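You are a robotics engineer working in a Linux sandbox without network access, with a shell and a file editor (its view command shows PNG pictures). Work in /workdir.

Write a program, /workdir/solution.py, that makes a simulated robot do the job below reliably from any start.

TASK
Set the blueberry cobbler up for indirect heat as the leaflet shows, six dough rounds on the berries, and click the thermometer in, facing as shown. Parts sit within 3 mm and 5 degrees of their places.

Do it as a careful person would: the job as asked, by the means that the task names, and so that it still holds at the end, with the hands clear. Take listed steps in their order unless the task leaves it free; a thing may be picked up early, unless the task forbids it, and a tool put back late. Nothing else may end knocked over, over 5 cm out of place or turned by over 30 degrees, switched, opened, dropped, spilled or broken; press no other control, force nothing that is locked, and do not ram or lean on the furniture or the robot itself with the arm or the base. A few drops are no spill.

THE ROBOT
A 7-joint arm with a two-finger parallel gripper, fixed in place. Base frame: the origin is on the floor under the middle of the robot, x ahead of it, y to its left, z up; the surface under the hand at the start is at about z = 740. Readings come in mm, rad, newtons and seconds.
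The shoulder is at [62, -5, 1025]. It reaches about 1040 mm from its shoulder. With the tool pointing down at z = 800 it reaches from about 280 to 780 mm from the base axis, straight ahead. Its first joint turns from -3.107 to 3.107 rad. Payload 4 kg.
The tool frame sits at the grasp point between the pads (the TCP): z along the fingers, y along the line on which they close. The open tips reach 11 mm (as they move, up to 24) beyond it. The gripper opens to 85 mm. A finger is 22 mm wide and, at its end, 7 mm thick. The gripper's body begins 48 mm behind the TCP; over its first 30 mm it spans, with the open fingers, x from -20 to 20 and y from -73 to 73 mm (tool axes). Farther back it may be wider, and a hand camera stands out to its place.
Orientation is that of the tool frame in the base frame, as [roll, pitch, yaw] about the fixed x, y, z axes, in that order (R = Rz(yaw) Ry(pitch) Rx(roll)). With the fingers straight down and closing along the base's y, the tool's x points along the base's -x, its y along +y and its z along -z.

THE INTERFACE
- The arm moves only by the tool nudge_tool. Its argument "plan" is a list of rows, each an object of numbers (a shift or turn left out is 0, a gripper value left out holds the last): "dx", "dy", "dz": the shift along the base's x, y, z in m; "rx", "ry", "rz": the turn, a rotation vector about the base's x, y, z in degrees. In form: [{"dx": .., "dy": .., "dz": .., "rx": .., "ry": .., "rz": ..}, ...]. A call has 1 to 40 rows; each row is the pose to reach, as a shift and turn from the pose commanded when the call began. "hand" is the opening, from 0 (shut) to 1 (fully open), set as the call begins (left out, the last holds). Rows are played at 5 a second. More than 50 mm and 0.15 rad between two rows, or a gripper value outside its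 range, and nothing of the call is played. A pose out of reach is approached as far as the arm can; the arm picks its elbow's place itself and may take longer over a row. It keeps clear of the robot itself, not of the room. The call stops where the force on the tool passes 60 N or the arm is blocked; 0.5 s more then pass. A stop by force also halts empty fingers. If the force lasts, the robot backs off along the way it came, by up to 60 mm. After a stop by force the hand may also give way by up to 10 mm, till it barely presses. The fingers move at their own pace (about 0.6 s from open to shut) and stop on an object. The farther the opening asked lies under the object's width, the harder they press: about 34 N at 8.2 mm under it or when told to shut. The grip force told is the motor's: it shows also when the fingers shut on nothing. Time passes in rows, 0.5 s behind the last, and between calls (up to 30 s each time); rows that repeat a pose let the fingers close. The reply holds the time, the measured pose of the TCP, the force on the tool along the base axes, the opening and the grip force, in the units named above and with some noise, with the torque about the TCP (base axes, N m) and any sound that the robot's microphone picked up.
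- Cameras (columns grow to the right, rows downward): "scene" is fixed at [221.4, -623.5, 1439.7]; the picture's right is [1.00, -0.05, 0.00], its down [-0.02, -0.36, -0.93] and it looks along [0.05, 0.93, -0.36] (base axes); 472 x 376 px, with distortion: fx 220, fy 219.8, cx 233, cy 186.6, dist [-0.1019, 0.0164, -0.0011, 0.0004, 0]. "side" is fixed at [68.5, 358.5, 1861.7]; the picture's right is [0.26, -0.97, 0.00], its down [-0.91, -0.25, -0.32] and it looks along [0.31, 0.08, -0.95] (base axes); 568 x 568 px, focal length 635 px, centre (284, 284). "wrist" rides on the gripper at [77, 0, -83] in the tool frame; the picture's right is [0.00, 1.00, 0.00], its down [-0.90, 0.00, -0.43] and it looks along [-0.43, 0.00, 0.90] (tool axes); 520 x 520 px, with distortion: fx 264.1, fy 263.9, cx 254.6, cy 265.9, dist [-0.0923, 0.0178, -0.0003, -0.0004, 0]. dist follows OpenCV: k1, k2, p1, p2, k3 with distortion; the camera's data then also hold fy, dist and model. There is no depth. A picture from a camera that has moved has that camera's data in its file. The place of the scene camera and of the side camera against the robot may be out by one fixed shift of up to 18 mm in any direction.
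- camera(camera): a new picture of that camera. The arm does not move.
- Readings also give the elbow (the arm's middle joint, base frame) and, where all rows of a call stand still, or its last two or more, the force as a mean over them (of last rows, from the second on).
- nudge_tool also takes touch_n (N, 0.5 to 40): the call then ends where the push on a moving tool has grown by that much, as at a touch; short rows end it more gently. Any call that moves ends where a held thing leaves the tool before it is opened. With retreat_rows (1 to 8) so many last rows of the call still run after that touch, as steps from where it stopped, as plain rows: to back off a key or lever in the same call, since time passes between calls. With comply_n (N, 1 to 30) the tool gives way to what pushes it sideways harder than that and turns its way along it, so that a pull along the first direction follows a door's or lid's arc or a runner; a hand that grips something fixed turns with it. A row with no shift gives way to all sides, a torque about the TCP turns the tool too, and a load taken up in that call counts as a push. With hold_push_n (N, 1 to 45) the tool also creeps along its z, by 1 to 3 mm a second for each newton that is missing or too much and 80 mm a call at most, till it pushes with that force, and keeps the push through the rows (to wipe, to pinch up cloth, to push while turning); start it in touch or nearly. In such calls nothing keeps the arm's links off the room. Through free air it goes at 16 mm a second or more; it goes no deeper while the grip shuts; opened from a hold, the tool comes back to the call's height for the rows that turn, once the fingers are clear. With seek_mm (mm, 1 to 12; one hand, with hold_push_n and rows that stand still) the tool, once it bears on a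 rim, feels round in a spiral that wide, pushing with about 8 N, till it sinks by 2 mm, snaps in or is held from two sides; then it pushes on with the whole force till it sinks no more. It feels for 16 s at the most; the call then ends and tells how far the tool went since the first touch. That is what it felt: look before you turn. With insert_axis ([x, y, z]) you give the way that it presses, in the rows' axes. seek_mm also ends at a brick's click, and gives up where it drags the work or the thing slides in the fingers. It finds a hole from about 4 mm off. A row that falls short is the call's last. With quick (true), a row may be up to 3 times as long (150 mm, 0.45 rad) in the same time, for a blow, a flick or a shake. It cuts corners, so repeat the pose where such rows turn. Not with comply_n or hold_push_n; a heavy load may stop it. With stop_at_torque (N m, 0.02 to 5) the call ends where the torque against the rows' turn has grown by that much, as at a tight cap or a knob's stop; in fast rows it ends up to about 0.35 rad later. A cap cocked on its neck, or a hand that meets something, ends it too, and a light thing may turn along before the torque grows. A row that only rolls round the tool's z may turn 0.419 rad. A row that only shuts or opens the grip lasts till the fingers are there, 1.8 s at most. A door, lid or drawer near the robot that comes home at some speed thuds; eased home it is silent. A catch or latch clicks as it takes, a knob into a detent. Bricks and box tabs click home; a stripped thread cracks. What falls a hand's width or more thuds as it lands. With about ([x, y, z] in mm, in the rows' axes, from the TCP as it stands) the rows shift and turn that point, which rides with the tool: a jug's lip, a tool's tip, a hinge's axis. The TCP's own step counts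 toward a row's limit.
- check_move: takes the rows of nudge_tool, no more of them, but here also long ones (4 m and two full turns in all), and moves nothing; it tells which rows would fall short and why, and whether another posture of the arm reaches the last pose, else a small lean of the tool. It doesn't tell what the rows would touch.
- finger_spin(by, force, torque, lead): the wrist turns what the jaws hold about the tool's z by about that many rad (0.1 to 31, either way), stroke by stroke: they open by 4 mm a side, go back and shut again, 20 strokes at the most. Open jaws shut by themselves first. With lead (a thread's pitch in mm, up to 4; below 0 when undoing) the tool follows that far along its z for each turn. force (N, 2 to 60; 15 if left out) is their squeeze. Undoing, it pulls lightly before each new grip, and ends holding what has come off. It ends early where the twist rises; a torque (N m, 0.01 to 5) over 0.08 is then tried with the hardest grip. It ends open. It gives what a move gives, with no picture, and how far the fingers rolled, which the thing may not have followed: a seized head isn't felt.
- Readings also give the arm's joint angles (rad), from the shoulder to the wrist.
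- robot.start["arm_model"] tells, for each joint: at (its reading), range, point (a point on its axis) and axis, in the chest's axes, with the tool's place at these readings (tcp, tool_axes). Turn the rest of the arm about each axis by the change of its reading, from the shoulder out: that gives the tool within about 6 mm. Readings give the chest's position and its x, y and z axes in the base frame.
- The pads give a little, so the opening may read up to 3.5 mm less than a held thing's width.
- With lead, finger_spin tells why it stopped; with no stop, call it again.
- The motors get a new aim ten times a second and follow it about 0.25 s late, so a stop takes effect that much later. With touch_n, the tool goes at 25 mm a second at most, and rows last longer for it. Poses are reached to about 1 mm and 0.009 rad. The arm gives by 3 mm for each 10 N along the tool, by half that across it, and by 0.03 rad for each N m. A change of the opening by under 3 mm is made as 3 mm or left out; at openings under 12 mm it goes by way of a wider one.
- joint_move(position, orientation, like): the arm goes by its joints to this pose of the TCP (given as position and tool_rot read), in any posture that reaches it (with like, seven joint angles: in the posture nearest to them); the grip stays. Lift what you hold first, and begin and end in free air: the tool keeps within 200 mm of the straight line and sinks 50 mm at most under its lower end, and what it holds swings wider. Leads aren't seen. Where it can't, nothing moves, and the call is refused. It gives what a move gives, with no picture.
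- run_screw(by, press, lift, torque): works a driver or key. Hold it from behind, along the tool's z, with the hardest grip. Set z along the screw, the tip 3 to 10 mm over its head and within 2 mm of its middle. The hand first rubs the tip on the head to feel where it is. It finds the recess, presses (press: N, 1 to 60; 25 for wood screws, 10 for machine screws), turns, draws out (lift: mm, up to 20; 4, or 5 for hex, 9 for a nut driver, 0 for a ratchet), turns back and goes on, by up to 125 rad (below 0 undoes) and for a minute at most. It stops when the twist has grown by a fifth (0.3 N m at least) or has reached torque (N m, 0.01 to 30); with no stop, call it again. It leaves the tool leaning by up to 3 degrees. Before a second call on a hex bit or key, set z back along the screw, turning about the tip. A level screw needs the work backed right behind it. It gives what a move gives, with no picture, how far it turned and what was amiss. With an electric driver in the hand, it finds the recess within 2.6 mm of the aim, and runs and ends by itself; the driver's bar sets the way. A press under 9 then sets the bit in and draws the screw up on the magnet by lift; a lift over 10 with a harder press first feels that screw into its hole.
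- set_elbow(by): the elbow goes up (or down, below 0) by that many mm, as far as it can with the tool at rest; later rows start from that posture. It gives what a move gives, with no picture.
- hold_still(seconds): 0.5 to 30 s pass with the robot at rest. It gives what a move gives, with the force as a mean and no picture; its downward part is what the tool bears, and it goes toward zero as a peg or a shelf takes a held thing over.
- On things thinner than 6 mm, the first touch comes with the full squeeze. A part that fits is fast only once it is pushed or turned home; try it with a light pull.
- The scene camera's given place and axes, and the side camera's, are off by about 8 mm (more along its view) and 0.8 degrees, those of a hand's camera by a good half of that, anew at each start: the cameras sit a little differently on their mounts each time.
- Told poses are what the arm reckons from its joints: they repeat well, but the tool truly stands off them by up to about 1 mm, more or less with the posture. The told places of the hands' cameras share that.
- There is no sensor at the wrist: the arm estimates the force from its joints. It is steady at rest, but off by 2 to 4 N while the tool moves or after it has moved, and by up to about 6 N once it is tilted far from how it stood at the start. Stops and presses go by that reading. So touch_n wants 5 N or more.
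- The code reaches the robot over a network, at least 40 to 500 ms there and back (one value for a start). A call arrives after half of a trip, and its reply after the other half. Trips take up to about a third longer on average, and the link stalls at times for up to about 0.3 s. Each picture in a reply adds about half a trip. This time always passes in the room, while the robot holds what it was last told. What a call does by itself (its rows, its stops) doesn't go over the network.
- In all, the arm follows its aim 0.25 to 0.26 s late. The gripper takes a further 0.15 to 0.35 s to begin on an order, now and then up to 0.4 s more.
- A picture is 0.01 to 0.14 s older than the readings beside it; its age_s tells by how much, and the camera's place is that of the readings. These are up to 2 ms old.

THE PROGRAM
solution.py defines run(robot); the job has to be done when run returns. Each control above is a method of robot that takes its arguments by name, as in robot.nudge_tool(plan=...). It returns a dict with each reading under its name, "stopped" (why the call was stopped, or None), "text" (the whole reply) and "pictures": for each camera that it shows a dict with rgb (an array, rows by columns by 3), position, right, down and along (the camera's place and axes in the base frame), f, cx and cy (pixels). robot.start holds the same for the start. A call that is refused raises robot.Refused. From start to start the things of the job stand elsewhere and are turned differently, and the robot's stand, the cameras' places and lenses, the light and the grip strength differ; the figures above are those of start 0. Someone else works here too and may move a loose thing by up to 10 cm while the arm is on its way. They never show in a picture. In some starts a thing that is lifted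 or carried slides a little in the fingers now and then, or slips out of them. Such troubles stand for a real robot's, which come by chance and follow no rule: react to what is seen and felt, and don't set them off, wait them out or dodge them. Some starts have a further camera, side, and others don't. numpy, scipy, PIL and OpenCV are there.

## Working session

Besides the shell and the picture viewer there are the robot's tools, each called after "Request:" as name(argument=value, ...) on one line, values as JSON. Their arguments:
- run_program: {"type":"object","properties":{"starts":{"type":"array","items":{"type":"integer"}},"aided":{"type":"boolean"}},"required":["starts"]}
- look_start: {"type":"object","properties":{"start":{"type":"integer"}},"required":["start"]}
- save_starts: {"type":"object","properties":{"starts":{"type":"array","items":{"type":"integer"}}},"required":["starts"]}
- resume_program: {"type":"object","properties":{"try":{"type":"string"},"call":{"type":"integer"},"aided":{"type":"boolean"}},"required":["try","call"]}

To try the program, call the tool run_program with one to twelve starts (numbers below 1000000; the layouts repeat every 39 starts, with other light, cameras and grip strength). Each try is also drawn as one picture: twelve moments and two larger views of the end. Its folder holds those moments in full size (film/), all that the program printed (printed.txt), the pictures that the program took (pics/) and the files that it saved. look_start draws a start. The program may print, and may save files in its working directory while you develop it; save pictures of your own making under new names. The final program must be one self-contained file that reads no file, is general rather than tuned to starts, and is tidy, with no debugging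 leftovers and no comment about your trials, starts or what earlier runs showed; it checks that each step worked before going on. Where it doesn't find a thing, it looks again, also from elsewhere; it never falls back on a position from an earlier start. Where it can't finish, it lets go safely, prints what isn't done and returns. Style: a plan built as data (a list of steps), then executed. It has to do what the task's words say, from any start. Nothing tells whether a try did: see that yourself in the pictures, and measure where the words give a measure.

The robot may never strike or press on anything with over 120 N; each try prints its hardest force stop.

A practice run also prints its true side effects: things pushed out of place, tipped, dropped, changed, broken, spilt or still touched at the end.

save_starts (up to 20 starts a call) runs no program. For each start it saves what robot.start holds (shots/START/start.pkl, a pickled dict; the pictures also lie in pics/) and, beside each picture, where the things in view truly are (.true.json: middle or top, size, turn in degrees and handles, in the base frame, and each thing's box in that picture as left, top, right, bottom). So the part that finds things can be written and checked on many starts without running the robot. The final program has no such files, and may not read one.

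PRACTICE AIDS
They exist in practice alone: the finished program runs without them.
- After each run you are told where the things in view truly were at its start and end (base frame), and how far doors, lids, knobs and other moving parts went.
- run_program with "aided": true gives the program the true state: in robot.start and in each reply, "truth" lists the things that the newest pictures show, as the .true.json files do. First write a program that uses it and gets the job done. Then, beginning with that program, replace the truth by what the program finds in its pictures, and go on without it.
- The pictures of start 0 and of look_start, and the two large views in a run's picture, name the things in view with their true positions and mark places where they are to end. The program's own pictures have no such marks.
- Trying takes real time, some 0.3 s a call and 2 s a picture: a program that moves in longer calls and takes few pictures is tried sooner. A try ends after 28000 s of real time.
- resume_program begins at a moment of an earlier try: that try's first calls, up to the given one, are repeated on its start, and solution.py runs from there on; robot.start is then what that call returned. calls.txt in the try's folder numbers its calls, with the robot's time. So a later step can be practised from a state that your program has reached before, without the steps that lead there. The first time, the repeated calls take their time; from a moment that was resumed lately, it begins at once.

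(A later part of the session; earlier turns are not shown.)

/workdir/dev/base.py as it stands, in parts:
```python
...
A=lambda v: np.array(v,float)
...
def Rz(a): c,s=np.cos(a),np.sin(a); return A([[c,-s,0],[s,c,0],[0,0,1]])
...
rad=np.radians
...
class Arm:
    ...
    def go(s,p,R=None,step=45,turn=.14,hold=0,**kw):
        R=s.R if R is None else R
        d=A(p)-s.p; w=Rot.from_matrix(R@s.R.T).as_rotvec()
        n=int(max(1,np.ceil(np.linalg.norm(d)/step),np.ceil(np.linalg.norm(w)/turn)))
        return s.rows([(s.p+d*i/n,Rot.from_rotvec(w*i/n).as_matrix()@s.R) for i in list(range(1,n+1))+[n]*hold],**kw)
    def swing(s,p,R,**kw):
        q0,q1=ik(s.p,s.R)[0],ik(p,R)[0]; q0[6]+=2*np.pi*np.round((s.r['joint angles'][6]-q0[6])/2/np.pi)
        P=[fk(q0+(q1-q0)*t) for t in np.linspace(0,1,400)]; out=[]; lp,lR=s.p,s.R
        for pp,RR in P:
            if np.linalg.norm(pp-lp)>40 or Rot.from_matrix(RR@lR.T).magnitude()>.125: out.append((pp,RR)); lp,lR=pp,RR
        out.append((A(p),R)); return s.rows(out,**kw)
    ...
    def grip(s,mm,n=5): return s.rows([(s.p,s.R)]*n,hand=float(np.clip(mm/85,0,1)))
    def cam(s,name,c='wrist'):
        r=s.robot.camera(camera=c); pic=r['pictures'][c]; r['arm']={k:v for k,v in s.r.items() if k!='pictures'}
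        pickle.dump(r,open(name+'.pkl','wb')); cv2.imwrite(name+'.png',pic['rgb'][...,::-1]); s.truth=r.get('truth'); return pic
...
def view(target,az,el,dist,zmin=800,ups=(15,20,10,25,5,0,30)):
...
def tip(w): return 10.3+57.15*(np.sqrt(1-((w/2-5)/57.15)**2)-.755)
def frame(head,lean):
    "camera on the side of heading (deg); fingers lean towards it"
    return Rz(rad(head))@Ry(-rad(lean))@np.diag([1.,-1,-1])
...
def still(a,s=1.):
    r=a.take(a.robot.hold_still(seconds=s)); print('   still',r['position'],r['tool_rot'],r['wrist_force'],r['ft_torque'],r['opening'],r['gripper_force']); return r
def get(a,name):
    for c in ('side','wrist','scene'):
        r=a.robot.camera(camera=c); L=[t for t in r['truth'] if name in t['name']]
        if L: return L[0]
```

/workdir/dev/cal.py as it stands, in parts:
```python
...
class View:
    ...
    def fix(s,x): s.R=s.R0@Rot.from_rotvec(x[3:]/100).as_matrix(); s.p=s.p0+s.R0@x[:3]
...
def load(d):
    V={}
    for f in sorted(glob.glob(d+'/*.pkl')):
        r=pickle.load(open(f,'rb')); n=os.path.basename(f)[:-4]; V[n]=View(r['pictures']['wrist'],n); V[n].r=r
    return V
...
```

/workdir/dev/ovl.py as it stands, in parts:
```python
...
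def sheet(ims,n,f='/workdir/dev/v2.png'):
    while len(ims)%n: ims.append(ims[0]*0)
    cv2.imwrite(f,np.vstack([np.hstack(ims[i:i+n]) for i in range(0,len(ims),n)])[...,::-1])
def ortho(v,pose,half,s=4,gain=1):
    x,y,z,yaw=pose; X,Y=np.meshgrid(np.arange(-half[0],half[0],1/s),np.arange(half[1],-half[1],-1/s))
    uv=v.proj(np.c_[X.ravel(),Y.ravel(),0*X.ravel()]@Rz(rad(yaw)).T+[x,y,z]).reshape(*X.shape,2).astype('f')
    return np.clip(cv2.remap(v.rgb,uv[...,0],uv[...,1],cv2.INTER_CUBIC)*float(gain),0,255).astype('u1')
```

```bash
cd /workdir; cat runs/011_start15/printed.txt | head -80; ls runs/011_start15; sed -n '/^def run/,$p' solution.py
```

```text
   still [620.2, -220.4, 772.4] [-3.103, -0.878, -2.04] [-3.3, -0.4, 13.9] [-0.41, -0.49, 0.08] 60.8 1.0
   still [619.4, -219.2, 766.1] [3.142, -0.872, -2.007] [-0.7, 0.2, 5.0] [-0.05, -0.01, 0.19] 46.1 35.8
{'name': 'grate thermometer', 'centre': [607.0, -244.0, 866.0], 'size': [46.0, 16.0, 77.0], 'yaw': 154.0, 'tilt': 91, 'foot_top_z': [857.0, 875.0]}
[-1.28184368e-16  1.43561465e-17 -1.00000000e+00]
(array([-1.42708462,  0.59254743,  0.        ,  2.23972446, -1.53527673,
        0.64788363, -0.49301256]), np.float64(334.3941142634962))
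{'name': 'grate thermometer', 'centre': [320.0, -371.0, 814.0], 'size': [46.0, 16.0, 77.0], 'yaw': 77.0, 'tilt': 5, 'foot_top_z': [773.0, 855.0]}
IN 0 [-0.1 -0.1  3.3] [0.0, 0.5, 11.2]
{'name': 'grate thermometer', 'centre': [442.0, -476.0, 764.0], 'size': [46.0, 16.0, 77.0], 'yaw': 102.0, 'tilt': 90, 'foot_top_z': [756.0, 772.0]}
{'name': 'grate thermometer', 'centre': [442.0, -476.0, 764.0], 'size': [46.0, 16.0, 77.0], 'yaw': 102.0, 'tilt': 90, 'foot_top_z': [756.0, 772.0]}
(array([-0.96394689,  0.59374846,  0.        ,  1.7832237 , -0.        ,
        0.7646205 , -0.81628895]), np.float64(469.13599087394283))
   still [318.1, -371.7, 836.9] [3.14, -0.003, -1.782] [-0.6, -0.2, 1.4] [-0.12, -0.22, 0.13] 0.0 25.8
time_s: 45.8
position: [318.2, -372.0, 837.1]
tool_rot: [3.141, 0.002, -3.107]
wrist_force: [-0.3, -1.7, 0.0]
ft_torque: [0.05, -0.18, -0.05]
opening: 0.0
gripper_force: 25.8
joint angles: [-1.091, 0.604, -0.182, 1.782, 0.147, 0.768, -2.271]
elbow: [164.9, -214.0, 1372.0]
joints allow a turn about the tool's z of: [1.92, -6.283]
chest position: [-0.2, -0.1, 1024.8]
chest axes: [[1.0, 0.0, 0.0], [0.0, 1.0, 0.0], [0.0, 0.0, 1.0]]
{'name': 'grate thermometer', 'centre': [442.0, -476.0, 764.0], 'size': [46.0, 16.0, 77.0], 'yaw': 102.0, 'tilt': 90, 'foot_top_z': [756.0, 772.0]}
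go [ 318.3 -372.1  836.3] -> [ 318.1 -372.   836. ] stop None F [-0.4, -1.4, 0.5] T [0.0, -0.01, -0.08] op 0.0 25.7 t 48.4
go [ 318.3 -372.1  835.3] -> [ 318.2 -371.8  835.2] stop None F [-0.1, -1.5, 0.4] T [0.1, 0.09, -0.03] op 0.0 25.7 t 49.8
go [ 318.3 -372.1  834.3] -> [ 318.2 -371.8  834.1] stop None F [-0.1, -1.4, 0.6] T [-0.06, 0.02, 0.1] op 0.0 25.5 t 51.1
go [ 318.3 -372.1  833.3] -> [ 318.2 -371.8  833.2] stop None F [-0.5, -1.3, 0.7] T [-0.02, -0.12, -0.03] op 0.0 25.2 t 52.4
go [ 318.3 -372.1  832.3] -> [ 318.3 -372.   832. ] stop None F [-0.4, -1.0, 0.6] T [0.07, -0.14, 0.12] op 0.0 25.6 t 53.8
go [ 318.3 -372.1  831.3] -> [ 318.1 -371.8  831.1] stop None F [-0.2, -1.4, 0.9] T [0.17, -0.06, -0.06] op 0.0 25.8 t 55.1
go [ 318.3 -372.1  830.3] -> [ 318.  -371.9  830. ] stop None F [-0.3, -1.2, 0.8] T [0.15, 0.04, 0.03] op 0.0 25.7 t 56.5
go [ 318.3 -372.1  829.3] -> [ 318.3 -371.7  829.1] stop None F [-0.1, -1.0, 0.9] T [0.08, -0.07, -0.18] op 0.0 26.0 t 57.8
go [ 318.3 -372.1  828.3] -> [ 318.2 -371.8  828.2] stop None F [-0.4, -0.8, 1.2] T [0.09, 0.04, -0.04] op 0.0 25.6 t 59.2
go [ 318.3 -372.1  827.3] -> [ 318.1 -371.7  827. ] stop None F [-0.5, -1.1, 1.4] T [-0.09, -0.14, -0.08] op 0.0 25.8 t 60.5
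go [ 318.3 -372.1  826.3] -> [ 318.2 -371.6  826.2] stop None F [-0.5, -1.3, 1.4] T [0.02, -0.01, -0.02] op 0.0 25.7 t 61.9
go [ 318.3 -372.1  825.3] -> [ 318.4 -372.   825. ] stop None F [-0.6, -1.0, 1.4] T [-0.06, -0.02, -0.01] op 0.0 25.8 t 63.2
go [ 318.3 -372.1  824.3] -> [ 318.1 -371.6  824.2] stop None F [-0.2, -1.1, 1.7] T [-0.1, 0.06, -0.07] op 0.0 25.3 t 64.5
go [ 318.3 -372.1  823.3] -> [ 318.1 -371.8  823. ] stop None F [-0.2, -1.2, 1.4] T [-0.17, 0.11, 0.04] op 0.0 25.6 t 65.9
go [ 318.3 -372.1  822.3] -> [ 318.2 -371.7  822.1] stop None F [0.1, -1.1, 1.5] T [-0.29, 0.11, 0.03] op 0.0 24.7 t 67.2
go [ 318.3 -372.1  821.3] -> [ 318.  -371.8  821.4] stop None F [-0.1, -1.3, 1.1] T [-0.08, -0.06, -0.08] op 0.0 25.8 t 68.6
go [ 318.3 -372.1  820.3] -> [ 318.3 -371.8  820.3] stop None F [0.0, -1.3, 1.1] T [-0.11, 0.01, -0.06] op 0.0 26.1 t 69.9
go [ 318.3 -372.1  819.3] -> [ 318.3 -371.8  819.1] stop None F [0.2, -1.0, 1.5] T [-0.1, -0.05, -0.1] op 0.0 25.6 t 71.3
go [ 318.3 -372.1  818.3] -> [ 318.1 -371.8  818. ] stop None F [0.0, -1.4, 1.5] T [-0.1, -0.06, 0.02] op 0.0 25.3 t 72.6
{'name': 'grate thermometer', 'centre': [442.0, -476.0, 764.0], 'size': [46.0, 16.0, 77.0], 'yaw': 102.0, 'tilt': 90, 'foot_top_z': [756.0, 772.0]}
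go [ 318.3 -372.1  823.3] -> [ 318.5 -372.   823.4] stop None F [-0.4, -1.0, -0.2] T [0.0, -0.12, 0.09] op 0.0 25.4 t 74.7
go [ 318.3 -372.1  823.3] -> [ 318.5 -372.   823.3] stop None F [-0.4, -1.0, -0.3] T [0.01, -0.12, 0.08] op 33.8 0.0 t 76.9
go [ 318.3 -372.1  913.3] -> [ 318.3 -371.9  913.7] stop None F [0.1, 0.2, -0.1] T [-0.01, 0.02, -0.05] op 33.8 0.0 t 78.2
{'name': 'grate thermometer', 'centre': [442.0, -476.0, 764.0], 'size': [46.0, 16.0, 77.0], 'yaw': 102.0, 'tilt': 90, 'foot_top_z': [756.0, 772.0]}
go [ 318.1 -364.   948.7] -> [ 318.4 -363.4  948.6] stop None F [-0.6, 0.3, 0.5] T [-0.27, -0.01, 0.06] op 85.3 0.1 t 86.5
go [ 318.1 -364.   888.7] -> [ 317.8 -363.7  888. ] stop None F [0.1, 0.0, 1.1] T [-0.09, 0.03, 0.13] op 85.3 0.0 t 87.7
go [ 318.1 -364.   948.7] -> [ 317.9 -363.6  949.1] stop None F [0.0, 1.3, 0.0] T [-0.45, -0.04, 0.05] op 85.3 0.0 t 89.2
go [ 326.5 -352.4  915.3] -> [ 327.  -352.5  915.1] stop None F [-1.3, 0.2, 0.9] T [-0.06, -0.12, 0.19] op 85.3 0.1 t 91.5
go [ 326.5 -352.4  855.3] -> [ 327.5 -351.8  855.2] stop None F [-0.2, -0.1, 1.2] T [-0.21, 0.17, 0.03] op 85.3 0.1 t 92.6
go [ 326.5 -352.4  915.3] -> [ 326.6 -352.6  915.8] stop None F [0.2, 0.2, -0.3] T [-0.24, 0.05, -0.12] op 85.3 0.1 t 94.2
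calls.txt
f.pkl
f.png
film
film.png
g.pkl
g.png
pics
printed.txt
solution.py
t0.pkl
t0.png
t1.pkl
t1.png
t2.pkl
t2.png
t3.pkl
t3.png
t4.pkl
t4.png
t5.pkl
t5.png
t6.pkl
t6.png
t7.pkl
t7.png
def run(robot):
    a=Arm(robot); a.quiet=1
    t=get(a,'thermo'); s=t['yaw']+90; S=Rz(rad(s))@A([1,0,0]); D=A([*t['centre'][:2],747])-15.5*S
    th=50; R=frame(s,th); p=D+7*S+[0,0,3]-R[:,2]*tip(46)
    a.swing(p+[0,0,100],R,hand=60/85); a.go(p+[0,0,30]); a.go(p,step=10,hold=1); still(a); a.cam('t0'); a.grip(0,7); still(a); a.cam('t1')
    a.go(p+[0,0,120],step=20); print(get(a,'thermo')); a.cam('t2')
    Dl=R.T@(D-p); Sl=R.T@S
    K=A([452,-446,740])+Rz(rad(-178))@A([131,-78.5,34])
    R2=frame(178+-10,th-90); print(R2@Sl)
    p2=K+[0,0,54]-R2@Dl; print(ik(p2,R2))
    a.swing(p2+[0,0,70],R2); a.go(p2+[0,0,5],step=15,hold=1); a.cam('t3'); print(get(a,'thermo'))
    for z in (0,-3,-6,-8,-10,-12):
        r=a.go(p2+[0,0,z],step=3,hold=2); print('IN',z,(a.mp-p2).round(1),r['wrist_force'])
        if r['wrist_force'][2]>6: break
    a.cam('t4'); a.grip(60); print(get(a,'thermo')); a.go(a.p-R2[:,2]*50); a.cam('t5'); a.go(a.p+[0,0,60])
    t=get(a,'thermo'); print(t)
    R3=frame(168-90-180,0); p3=K+[0,0,39+tip(14)]; print(ik(p3,R3))
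    a.swing(p3+[0,0,110],R3,hand=34/85); a.cam('t6'); a.go(p3,step=15,hold=1); a.grip(0,7); still(a); a.cam('t7')
    a.swing(p3,frame(-178,0)); print(a.r['text']); a.go(p3,frame(-178,0)); t=get(a,'thermo'); print(t)
    a.quiet=0
    for z in range(-1,-20,-1):
        r=a.go(p3+[0,0,z],step=3,hold=2)
        if r['wrist_force'][2]>30 or 'click' in r['text']: break
    print(get(a,'thermo')); a.go(a.p+[0,0,5],step=2,hold=2);  a.grip(34); a.go(a.p+[0,0,90]); print(get(a,'thermo'))
    for az,nm in ((-88,'f'),(-60,'g')):
        v=view(K+[0,0,40],az,30,140,800); a.swing(v[0]+[0,0,60],v[1],hand=1.); a.go(*v); a.cam(nm); a.go(a.p+[0,0,60])
```

```bash
cd /workdir; python3 -c "
import cv2,numpy as np
L=[cv2.imread(f'runs/011_start15/t{i}.png') for i in range(6)]
cv2.imwrite('dev/v.png',np.vstack([np.hstack(L[:3]),np.hstack(L[3:])]))"; cat runs/011_start15/calls.txt | head -50; cat dev/cal.py dev/ovl.py dev/survey.py
```

```text
1 0.2 s camera
2 3.6 s nudge_tool
3 4.8 s nudge_tool
4 6.3 s nudge_tool
5 8.0 s hold_still
6 8.3 s camera
7 11.0 s nudge_tool
8 12.7 s hold_still
9 13.0 s camera
10 15.1 s nudge_tool
11 15.3 s camera
12 15.7 s camera
13 20.6 s nudge_tool
14 22.5 s nudge_tool
15 22.8 s camera
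16 23.2 s camera
17 24.8 s nudge_tool
18 25.1 s camera
19 27.9 s nudge_tool
20 28.1 s camera
21 29.5 s nudge_tool
22 29.8 s camera
23 31.2 s nudge_tool
24 31.5 s camera
25 35.2 s nudge_tool
26 35.4 s camera
27 38.1 s nudge_tool
28 40.6 s nudge_tool
29 42.4 s hold_still
30 42.6 s camera
31 45.8 s nudge_tool
32 46.7 s nudge_tool
33 46.9 s camera
34 48.4 s nudge_tool
35 49.8 s nudge_tool
36 51.1 s nudge_tool
37 52.4 s nudge_tool
38 53.8 s nudge_tool
39 55.1 s nudge_tool
40 56.5 s nudge_tool
41 57.8 s nudge_tool
42 59.2 s nudge_tool
43 60.5 s nudge_tool
44 61.9 s nudge_tool
45 63.2 s nudge_tool
46 64.5 s nudge_tool
47 65.9 s nudge_tool
48 67.2 s nudge_tool
49 68.6 s nudge_tool
50 69.9 s nudge_tool
import sys,glob,os; sys.path.insert(0,'/workdir/dev')
from base import *
from scipy.optimize import least_squares
class View:
    def __init__(s,pic,name=''):
        s.name=name; s.rgb=pic['rgb']; s.K=A([[pic['f'],0,pic['cx']],[0,pic.get('fy',pic['f']),pic['cy']],[0,0,1]]); s.D=A(pic.get('dist',np.zeros(5)))
        s.R0=Rot.from_matrix(np.c_[pic['right'],pic['down'],pic['along']]).as_matrix(); s.p0=A(pic['position']); s.fix(np.zeros(6))
    def fix(s,x): s.R=s.R0@Rot.from_rotvec(x[3:]/100).as_matrix(); s.p=s.p0+s.R0@x[:3]
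    def norm(s,uv):
        n=cv2.undistortPointsIter(A(uv).reshape(-1,1,2),s.K,s.D,None,None,(3,30,1e-9)).reshape(-1,2); n=np.c_[n,np.ones(len(n))]; return n/np.linalg.norm(n,axis=1)[:,None]
    def proj(s,P):
        c=(A(P).reshape(-1,3)-s.p)@s.R; x,y=c[:,0]/c[:,2],c[:,1]/c[:,2]; r2=x*x+y*y; k1,k2,p1,p2,k3=s.D; g=1+r2*(k1+r2*(k2+r2*k3))
        return np.c_[s.K[0,0]*(x*g+2*p1*x*y+p2*(r2+2*x*x))+s.K[0,2],s.K[1,1]*(y*g+p1*(r2+2*y*y)+2*p2*x*y)+s.K[1,2]]
    def plane(s,uv,z):
        d=s.norm(uv)@s.R.T; return s.p+d*((z-s.p[2])/d[:,2])[:,None]
def load(d):
    V={}
    for f in sorted(glob.glob(d+'/*.pkl')):
        r=pickle.load(open(f,'rb')); n=os.path.basename(f)[:-4]; V[n]=View(r['pictures']['wrist'],n); V[n].r=r
    return V
def calibrate(V,verbose=True):
    sift=cv2.SIFT_create(contrastThreshold=.02,enable_precise_upscale=True); mask=np.full((520,520),255,'u1')
    cv2.fillPoly(mask,[np.array([[0,385],[80,375],[135,305],[175,305],[175,450],[345,450],[345,305],[385,305],[440,375],[520,385],[520,520],[0,520]])],0)
    F=[]
    for v in V:
        k,d=sift.detectAndCompute(cv2.cvtColor(v.rgb,cv2.COLOR_RGB2GRAY),mask); F.append((v.norm([p.pt for p in k]) if k else None,d))
    I=[];J=[];a=[];b=[]
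    bf=cv2.BFMatcher()
    for i in range(len(V)):
        for j in range(i):
            if F[i][1] is None or F[j][1] is None or len(F[j][1])<2: continue
            ms=[m for m,n in bf.knnMatch(F[i][1],F[j][1],2) if m.distance<.7*n.distance]
            for m in ms: I.append(i);J.append(j);a.append(F[i][0][m.queryIdx]);b.append(F[j][0][m.trainIdx])
    I,J,a,b=map(np.array,(I,J,a,b))
    def res(x,full=False):
        for v in V: v.fix(x)
        R=A([v.R for v in V]);P=A([v.p for v in V])
        u=np.einsum('nij,nj->ni',R[I],a); w=np.einsum('nij,nj->ni',R[J],b); t=P[J]-P[I]; n=np.cross(u,w); nn=np.linalg.norm(n,axis=1)+1e-9
        s1=np.einsum('ni,ni->n',np.cross(t,w),n)/nn**2; s2=np.einsum('ni,ni->n',np.cross(t,u),n)/nn**2
        e=np.einsum('ni,ni->n',t,n)/nn/np.hypot(s1,s2)*264
        return (e,s1,s2,nn,P[I]+u*s1[:,None]) if full else e
    e,s1,s2,nn,X=res(np.zeros(6),True); k=(abs(e)<20)&(s1>60)&(s2>60)&(s1<900)&(s2<900)&(nn>.1)
    I,J,a,b=I[k],J[k],a[k],b[k]; x=np.zeros(6)
    for sc in (5,2,1,.5): 
        o=least_squares(res,x,loss='cauchy',f_scale=sc); x=o.x
    e=res(x)
    if verbose: print(len(e),'matches, inl',(abs(e)<1).sum(),'med',np.median(abs(e)).round(3),'x',x.round(2),'sd',(np.sqrt(np.diag(np.linalg.inv(o.jac.T@o.jac)))*.4).round(2))
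    return x
if __name__=='__main__':
    V=load(sys.argv[1]); L=list(V.values()); x=calibrate(L)
    calibrate([v for v in L if 'leaf' not in v.name]); calibrate(L[::2]); calibrate(L[1::2])
from cal import *
def rrect(a,b,r,z,n=8):
    P=[]
    for k,(sx,sy) in enumerate([(1,1),(-1,1),(-1,-1),(1,-1)]):
        for t in np.linspace(0,np.pi/2,n)+k*np.pi/2: P.append([sx*(a-r)+r*np.cos(t),sy*(b-r)+r*np.sin(t),z])
    return A(P+[P[0]])
def circ(x,y,z,r): t=np.linspace(0,2*np.pi,40); return np.c_[x+r*np.cos(t),y+r*np.sin(t),z+0*t]
def dense(P,d=4):
    P=A(P); o=[P[:1]]
    for a,b in zip(P[:-1],P[1:]): n=int(np.linalg.norm(b-a)/d)+1; o.append(a+(b-a)*np.linspace(0,1,n+1)[1:,None])
    return np.vstack(o)
def draw(v,lines,pose,S=4,size=(650,500),gain=1,box=None):
    x,y,z,yaw=pose; im=cv2.resize(np.clip(v.rgb*float(gain),0,255).astype('u1'),None,fx=S,fy=S,interpolation=cv2.INTER_CUBIC); U=[]
    for L in lines:
        uv=(v.proj(dense(L)@Rz(rad(yaw)).T+[x,y,z])+.5)*S-.5; U.append(uv)
        for u in uv: cv2.circle(im,tuple(int(round(c*16)) for c in u),20,(255,0,0),-1,cv2.LINE_AA,4)
    U=np.vstack(U); lo=np.clip(U.min(0)-30,0,520*S).astype(int); hi=np.clip(U.max(0)+30,0,520*S).astype(int)
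    im=im[lo[1]:hi[1],lo[0]:hi[0]]; k=min(size[0]/im.shape[1],size[1]/im.shape[0]); im=cv2.resize(im,None,fx=k,fy=k,interpolation=cv2.INTER_AREA)
    o=np.zeros((size[1],size[0],3),'u1'); o[:im.shape[0],:im.shape[1]]=im[:size[1],:size[0]]; return o
def sheet(ims,n,f='/workdir/dev/v2.png'):
    while len(ims)%n: ims.append(ims[0]*0)
    cv2.imwrite(f,np.vstack([np.hstack(ims[i:i+n]) for i in range(0,len(ims),n)])[...,::-1])
def ortho(v,pose,half,s=4,gain=1):
    x,y,z,yaw=pose; X,Y=np.meshgrid(np.arange(-half[0],half[0],1/s),np.arange(half[1],-half[1],-1/s))
    uv=v.proj(np.c_[X.ravel(),Y.ravel(),0*X.ravel()]@Rz(rad(yaw)).T+[x,y,z]).reshape(*X.shape,2).astype('f')
    return np.clip(cv2.remap(v.rgb,uv[...,0],uv[...,1],cv2.INTER_CUBIC)*float(gain),0,255).astype('u1')
import json,pickle,glob,numpy as np
def truth(s):
    T={}
    for f in glob.glob(f'shots/{s}/pics/*.true.json'):
        for t in json.load(open(f))['things']:
            T[(t['name'],tuple(t['centre']))]=t
    return sorted(T.values(),key=lambda t:t['name'])
if __name__=='__main__':
  for s in range(39):
    d=pickle.load(open(f'shots/{s}/start.pkl','rb'))
    print('==',s,d['position'],d['tool_rot'],'chest',d['chest position'],list(d['pictures']))
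    for t in truth(s):
        print('   ',t['name'][:12],[int(x) for x in t['centre']],[int(x) for x in t['size']],int(t['yaw']),t['tilt'],[int(x) for x in t['foot_top_z']],end=';')
    print()
```

View /workdir/dev/v.png

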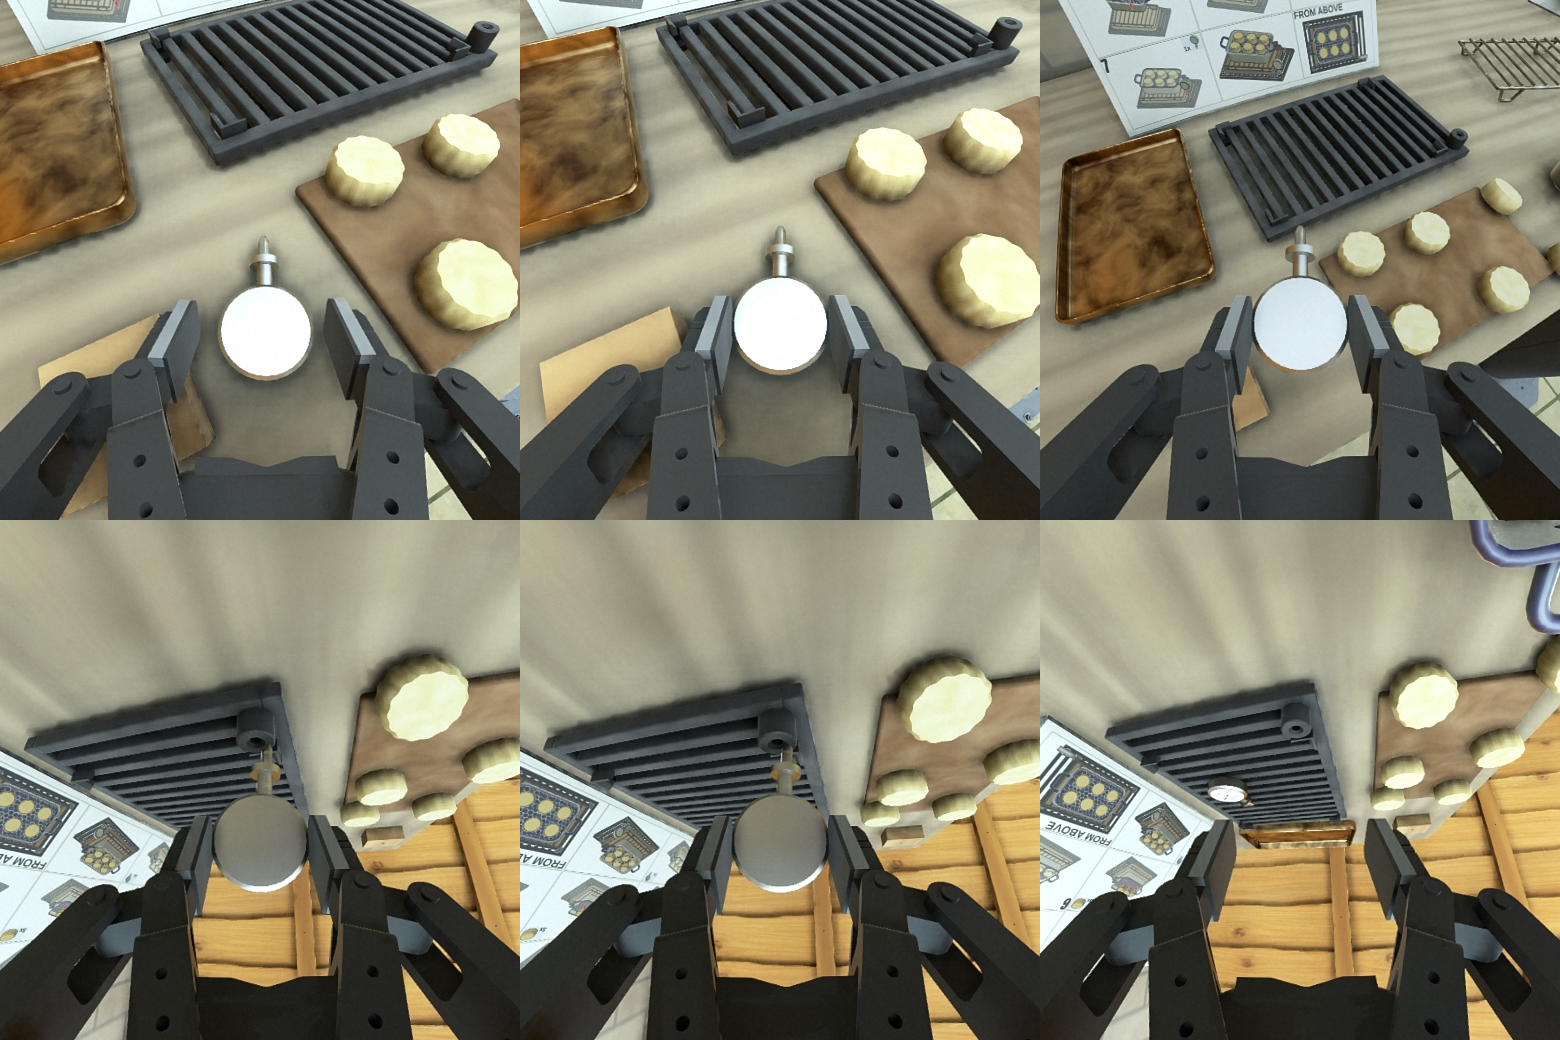

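```bash
cd /workdir; cat > dev/t2.py <<'E'
from ovl import *
V=load('/workdir/runs/011_start15'); x=A([-2.04,2.88,4.19,-0.03,-0.14,0.74])
for v in V.values(): v.fix(x)
ims=[]
a=V['t0']; ims.append(ortho(a,(606,-244,748,-116),(55,55),5,.8))
a=V['t1']; ims.append(ortho(a,(606,-244,748,-116),(55,55),5,.8))
a=V['t3']; ims.append(ortho(a,(318.3,-372.1,774,0),(27.5,27.5),10,1.8))
sheet(ims,3)
print(V['t1'].r['arm']['position'],V['t3'].r['arm']['position'],V['t3'].r['arm']['tool_rot'])
E
cd dev; python3 t2.py
```

```text
[619.4, -219.2, 766.1] [301.9, -368.2, 842.4] [3.14, 0.694, 2.929]
```

View /workdir/dev/v2.png

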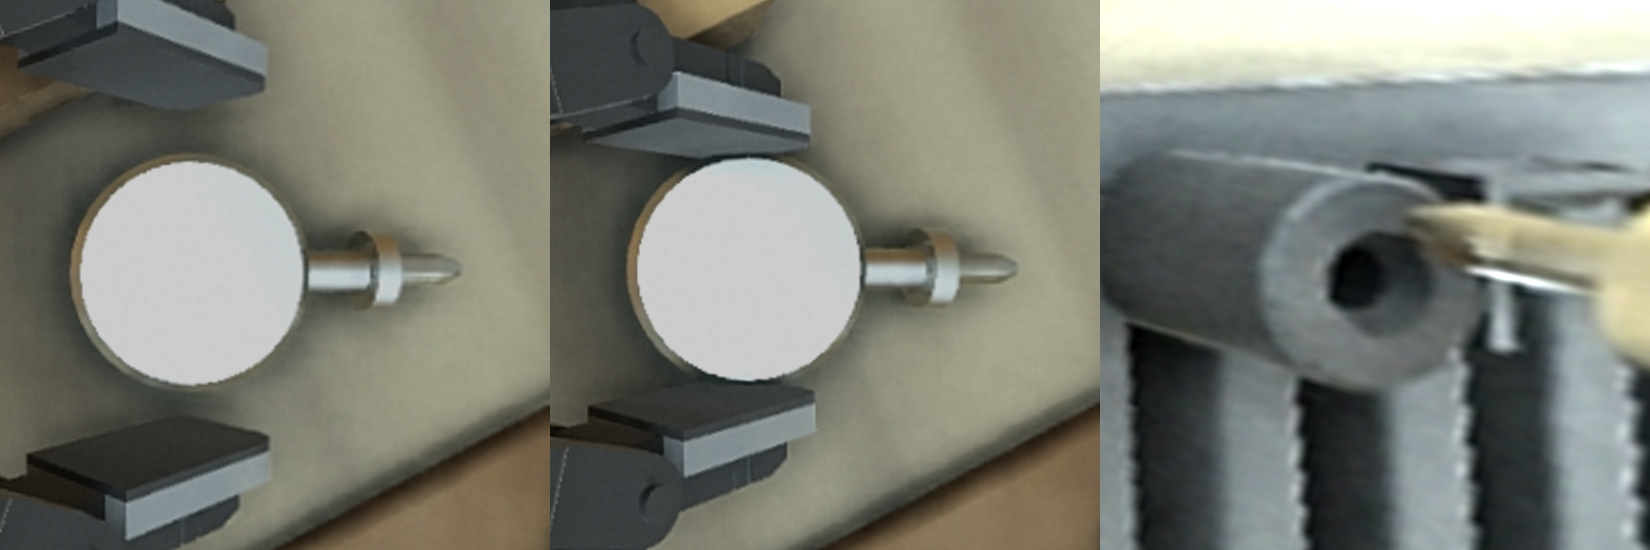

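```bash
cd /workdir; cat dev/base.py > solution.py; cat >> solution.py <<'E'
def run(robot):
    a=Arm(robot); a.quiet=1
    K=A([318.0,-372.9,774])
    t=get(a,'thermo'); print(t)
    D=a.p+a.R@A([0,0,0]); D=A([319.5,-372.5,833.])
    Q=Rot.from_rotvec(rad(-7)*Rz(rad(-12))@A([1,0,0])).as_matrix()
    a.go(D+Q@(a.p-D)+[0,0,1],Q@a.R,hold=2); a.cam('u0'); print(get(a,'thermo'))
    p2=a.p.copy()
    for z in (-3,-6,-8,-10,-12,-14,-16,-18,-20,-22,-24,-26):
        r=a.go(p2+[0,0,z],step=3,hold=3); print('IN',z,(a.mp-p2).round(1),r['wrist_force'],r['opening'],[l for l in r['text'].split('\n') if 'sound' in l or 'click' in l])
        if r['wrist_force'][2]>7: break
    a.cam('u1'); print(get(a,'thermo'))
    a.go(a.p+[0,0,1.5],hold=2)
    a.grip(60); print(get(a,'thermo')); a.cam('u2'); still(a,2); print(get(a,'thermo'))
E
```

```text
(no output)
```

Request:
resume_program(try="011_start15", call=14, aided=true)

```text
start 15: the program ran to its end; ended at 43 s after 18 calls; force stops 0; side effects: none; picture: runs/012_start15/film.png
truly, at the start (base frame, mm): iron baking grate middle [452.0, -446.0, 757.0], turned -178.0 degrees; heat shield middle [723.0, -450.0, 750.0], turned -95.0 degrees; wire trivet middle [43.0, -476.0, 755.0], turned -18.0 degrees; blueberry dish middle [130.0, -229.0, 766.0], turned 179.0 degrees; dough round middle [514.0, -202.0, 758.0], turned -178.0 degrees; dough round middle [408.0, -192.0, 758.0], turned -56.0 degrees; dough round middle [306.0, -181.0, 754.0], turned 155.0 degrees; dough round middle [517.0, -287.0, 758.0], turned -178.0 degrees; dough round middle [440.0, -279.0, 758.0], turned -86.0 degrees; dough round middle [321.0, -281.0, 757.0], turned -49.0 degrees; grate thermometer middle [608.0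, -242.0, 748.0], turned 155.0 degrees; floured board middle [439.0, -242.0, 744.0], turned -178.0 degrees; leaflet middle [495.0, -688.0, 873.0], turned 180.0 degrees
truly, at the end (base frame, mm): iron baking grate middle [452.0, -446.0, 757.0], turned -178.0 degrees; heat shield middle [723.0, -450.0, 750.0], turned -95.0 degrees; wire trivet middle [43.0, -476.0, 755.0], turned -18.0 degrees; blueberry dish middle [130.0, -229.0, 766.0], turned 179.0 degrees; dough round middle [514.0, -202.0, 758.0], turned -178.0 degrees; dough round middle [408.0, -192.0, 758.0], turned -56.0 degrees; dough round middle [306.0, -181.0, 754.0], turned 155.0 degrees; dough round middle [517.0, -287.0, 758.0], turned -178.0 degrees; dough round middle [440.0, -279.0, 758.0], turned -86.0 degrees; dough round middle [321.0, -281.0, 757.0], turned -49.0 degrees; grate thermometer middle [319.0, -373.0, 803.0], turned 77.0 degrees; floured board middle [439.0, -242.0, 744.0], turned -178.0 degrees; leaflet middle [495.0, -688.0, 873.0], turned 180.0 degrees; wooden block middle [687.0, -225.0, 751.0], turned -179.0 degrees
{'name': 'grate thermometer', 'centre': [320.0, -371.0, 814.0], 'size': [46.0, 16.0, 77.0], 'yaw': 77.0, 'tilt': 5, 'foot_top_z': [773.0, 854.0]}
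{'name': 'grate thermometer', 'centre': [319.0, -373.0, 814.0], 'size': [46.0, 16.0, 77.0], 'yaw': 78.0, 'tilt': 2, 'foot_top_z': [775.0, 854.0]}
IN -3 [-0.5 -0.  -3. ] [0.6, -0.3, -0.1] 45.7 []
IN -6 [-0.7 -0.4 -5.5] [0.0, -1.2, 1.5] 45.7 []
IN -8 [-0.6 -0.4 -6.8] [-0.3, -1.1, 3.5] 45.7 []
IN -10 [-0.6 -0.4 -8.8] [0.0, -1.1, 4.1] 45.7 []
IN -12 [ -0.8  -0.3 -10.8] [0.1, -0.6, 4.8] 45.7 []
IN -14 [ -0.7  -0.5 -11.4] [-0.4, -0.5, 7.4] 45.7 []
{'name': 'grate thermometer', 'centre': [319.0, -373.0, 803.0], 'size': [46.0, 16.0, 77.0], 'yaw': 77.0, 'tilt': 1, 'foot_top_z': [764.0, 842.0]}
{'name': 'grate thermometer', 'centre': [319.0, -373.0, 803.0], 'size': [46.0, 16.0, 77.0], 'yaw': 77.0, 'tilt': 2, 'foot_top_z': [764.0, 842.0]}
   still [301.6, -367.2, 830.7] [-2.978, 0.691, 3.039] [-0.3, -0.6, 1.2] [-0.15, 0.06, -0.02] 60.1 0.0
{'name': 'grate thermometer', 'centre': [319.0, -373.0, 803.0], 'size': [46.0, 16.0, 77.0], 'yaw': 77.0, 'tilt': 2, 'foot_top_z': [764.0, 842.0]}
```

```bash
cd /workdir; cat runs/012_start15/calls.txt | tail -5; cat dev/base.py > solution.py; cat >> solution.py <<'E'
def snd(r): return [l for l in r['text'].split('\n') if 'sound' in l or 'click' in l or 'hear' in l]
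def run(robot):
    a=Arm(robot); a.quiet=1
    K=A([318.3,-372.9,774])
    a.go(a.p-a.R[:,2]*50); a.cam('u3'); a.go(a.p+[0,0,70])
    R3=frame(-102,0); p3=A([319,-373,842-16+tip(14)])
    a.swing(p3+[0,0,70],R3,hand=34/85); a.go(p3+[0,0,40]); a.cam('u4'); a.go(p3,step=15,hold=1); a.cam('u5'); a.grip(0,7); still(a); a.cam('u6'); print(get(a,'thermo'))
    a.go(p3,frame(2,0),hold=2); print(a.r['wrist_force'],get(a,'thermo')); a.cam('u7')
    for z in range(-1,-16,-1):
        r=a.go(p3+[0,0,z],step=3,hold=2); print('IN',z,(a.mp-p3).round(1),r['wrist_force'],r['opening'],snd(r))
        if r['wrist_force'][2]>45 or 'click' in r['text']: print(r['text']); break
    print(get(a,'thermo'))
    for z in (2,4,6,8):
        r=a.go(a.p+[0,0,2],step=2,hold=2); print('UP',(a.mp-p3).round(1),r['wrist_force'],snd(r))
        if r['wrist_force'][2]<-3: break
    a.grip(34); a.go(a.p+[0,0,90]); print(get(a,'thermo'))
    for az,nm in ((-88,'f'),(-60,'g')):
        v=view(K+[0,0,40],az,30,140,800); a.swing(v[0]+[0,0,60],v[1],hand=1.); a.go(*v); a.cam(nm); a.go(a.p+[0,0,60])
E
```

```text
28 38.6 s nudge_tool
29 38.9 s camera
30 39.2 s camera
31 42.1 s hold_still
32 42.4 s camera
```

Request:
resume_program(try="012_start15", call=32, aided=true)

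```text
start 15: the program ran to its end; ended at 104 s after 46 calls; force stops 0; side effects: none; picture: runs/013_start15/film.png
truly, at the start (base frame, mm): iron baking grate middle [452.0, -446.0, 757.0], turned -178.0 degrees; heat shield middle [723.0, -450.0, 750.0], turned -95.0 degrees; wire trivet middle [43.0, -476.0, 755.0], turned -18.0 degrees; blueberry dish middle [130.0, -229.0, 766.0], turned 179.0 degrees; dough round middle [514.0, -202.0, 758.0], turned -178.0 degrees; dough round middle [408.0, -192.0, 758.0], turned -56.0 degrees; dough round middle [306.0, -181.0, 754.0], turned 155.0 degrees; dough round middle [517.0, -287.0, 758.0], turned -178.0 degrees; dough round middle [440.0, -279.0, 758.0], turned -86.0 degrees; dough round middle [321.0, -281.0, 757.0], turned -49.0 degrees; grate thermometer middle [608.0, -242.0, 748.0], turned 155.0 degrees; floured board middle [439.0, -242.0, 744.0], turned -178.0 degrees; leaflet middle [495.0, -688.0, 873.0], turned 180.0 degrees
truly, at the end (base frame, mm): iron baking grate middle [452.0, -446.0, 757.0], turned -178.0 degrees; heat shield middle [723.0, -450.0, 750.0], turned -95.0 degrees; wire trivet middle [43.0, -476.0, 755.0], turned -18.0 degrees; blueberry dish middle [130.0, -229.0, 766.0], turned 179.0 degrees; dough round middle [514.0, -202.0, 758.0], turned -178.0 degrees; dough round middle [408.0, -192.0, 758.0], turned -56.0 degrees; dough round middle [306.0, -181.0, 754.0], turned 155.0 degrees; dough round middle [517.0, -287.0, 758.0], turned -178.0 degrees; dough round middle [440.0, -279.0, 758.0], turned -86.0 degrees; dough round middle [321.0, -281.0, 757.0], turned -49.0 degrees; grate thermometer middle [318.0, -373.0, 798.0], turned -178.0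 degrees; floured board middle [439.0, -242.0, 744.0], turned -178.0 degrees; leaflet middle [495.0, -688.0, 873.0], turned 180.0 degrees; wooden block middle [687.0, -225.0, 751.0], turned -179.0 degrees
   still [319.4, -373.4, 850.5] [3.138, -0.002, -1.782] [0.3, -1.2, 1.1] [0.04, 0.18, -0.11] 14.0 36.1
{'name': 'grate thermometer', 'centre': [319.0, -373.0, 803.0], 'size': [46.0, 16.0, 77.0], 'yaw': 78.0, 'tilt': 1, 'foot_top_z': [764.0, 842.0]}
[-1.2, 1.2, 1.2] {'name': 'grate thermometer', 'centre': [318.0, -373.0, 803.0], 'size': [46.0, 16.0, 77.0], 'yaw': -178.0, 'tilt': 1, 'foot_top_z': [765.0, 842.0]}
IN -1 [-0.3  0.4  0.3] [-1.4, 1.4, 3.5] 14.0 []
IN -2 [-0.2  0.3  0.3] [-1.7, 1.7, 5.5] 14.0 []
IN -3 [0.  0.1 0.3] [-1.8, 2.0, 7.6] 14.0 []
IN -4 [ 0.1 -0.1 -0.2] [-2.0, 2.1, 9.3] 14.0 []
IN -5 [ 0.2  0.  -0.8] [-1.5, 1.4, 10.1] 14.0 []
IN -6 [ 0.2  0.1 -0.8] [-1.6, 1.4, 11.3] 14.0 []
IN -7 [ 0.2  0.  -1.2] [-1.7, 1.7, 13.0] 14.0 []
IN -8 [ 0.2  0.  -1.4] [-2.0, 1.7, 14.7] 14.0 []
IN -9 [ 0.2  0.  -1.5] [-2.1, 1.9, 15.2] 14.0 []
IN -10 [ 0.1 -0.1 -4.1] [-1.9, 1.7, 13.3] 14.0 []
    ['heard: snap'] [-1.559, 0.836, -1.004, 1.747, 0.82, 1.04, 0.281]
IN -11 [ 0.3 -0.2 -5. ] [-1.9, 1.4, 13.2] 14.0 ['heard: snap']
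IN -12 [ 0.4 -0.2 -5.3] [-2.3, 1.8, 15.0] 14.0 []
IN -13 [ 0.5 -0.1 -5.4] [-2.9, 2.4, 17.8] 14.0 []
IN -14 [ 0.5 -0.1 -5.4] [-3.3, 2.8, 19.8] 14.0 []
IN -15 [ 0.5 -0.1 -5.4] [-3.4, 2.7, 20.1] 14.0 []
{'name': 'grate thermometer', 'centre': [318.0, -373.0, 798.0], 'size': [46.0, 16.0, 77.0], 'yaw': -178.0, 'tilt': 0, 'foot_top_z': [759.0, 836.0]}
UP [ 0.5 -0.1 -5.4] [-3.2, 2.5, 17.8] []
UP [ 0.5 -0.1 -5.4] [-2.4, 1.9, 13.7] []
UP [ 0.5 -0.1 -5.4] [-1.8, 0.9, 9.6] []
UP [ 0.4 -0.1 -5.4] [-0.9, 0.3, 5.3] []
{'name': 'grate thermometer', 'centre': [318.0, -373.0, 798.0], 'size': [46.0, 16.0, 77.0], 'yaw': -178.0, 'tilt': 0, 'foot_top_z': [759.0, 836.0]}
```

```bash
cd /workdir; python3 -c "
import cv2,numpy as np
L=[cv2.imread(f'runs/013_start15/{i}.png') for i in 'u3 u4 u5 u6 f g'.split()]
cv2.imwrite('dev/v.png',np.vstack([np.hstack(L[:3]),np.hstack(L[3:])]))"
```

```text
(no output)
```

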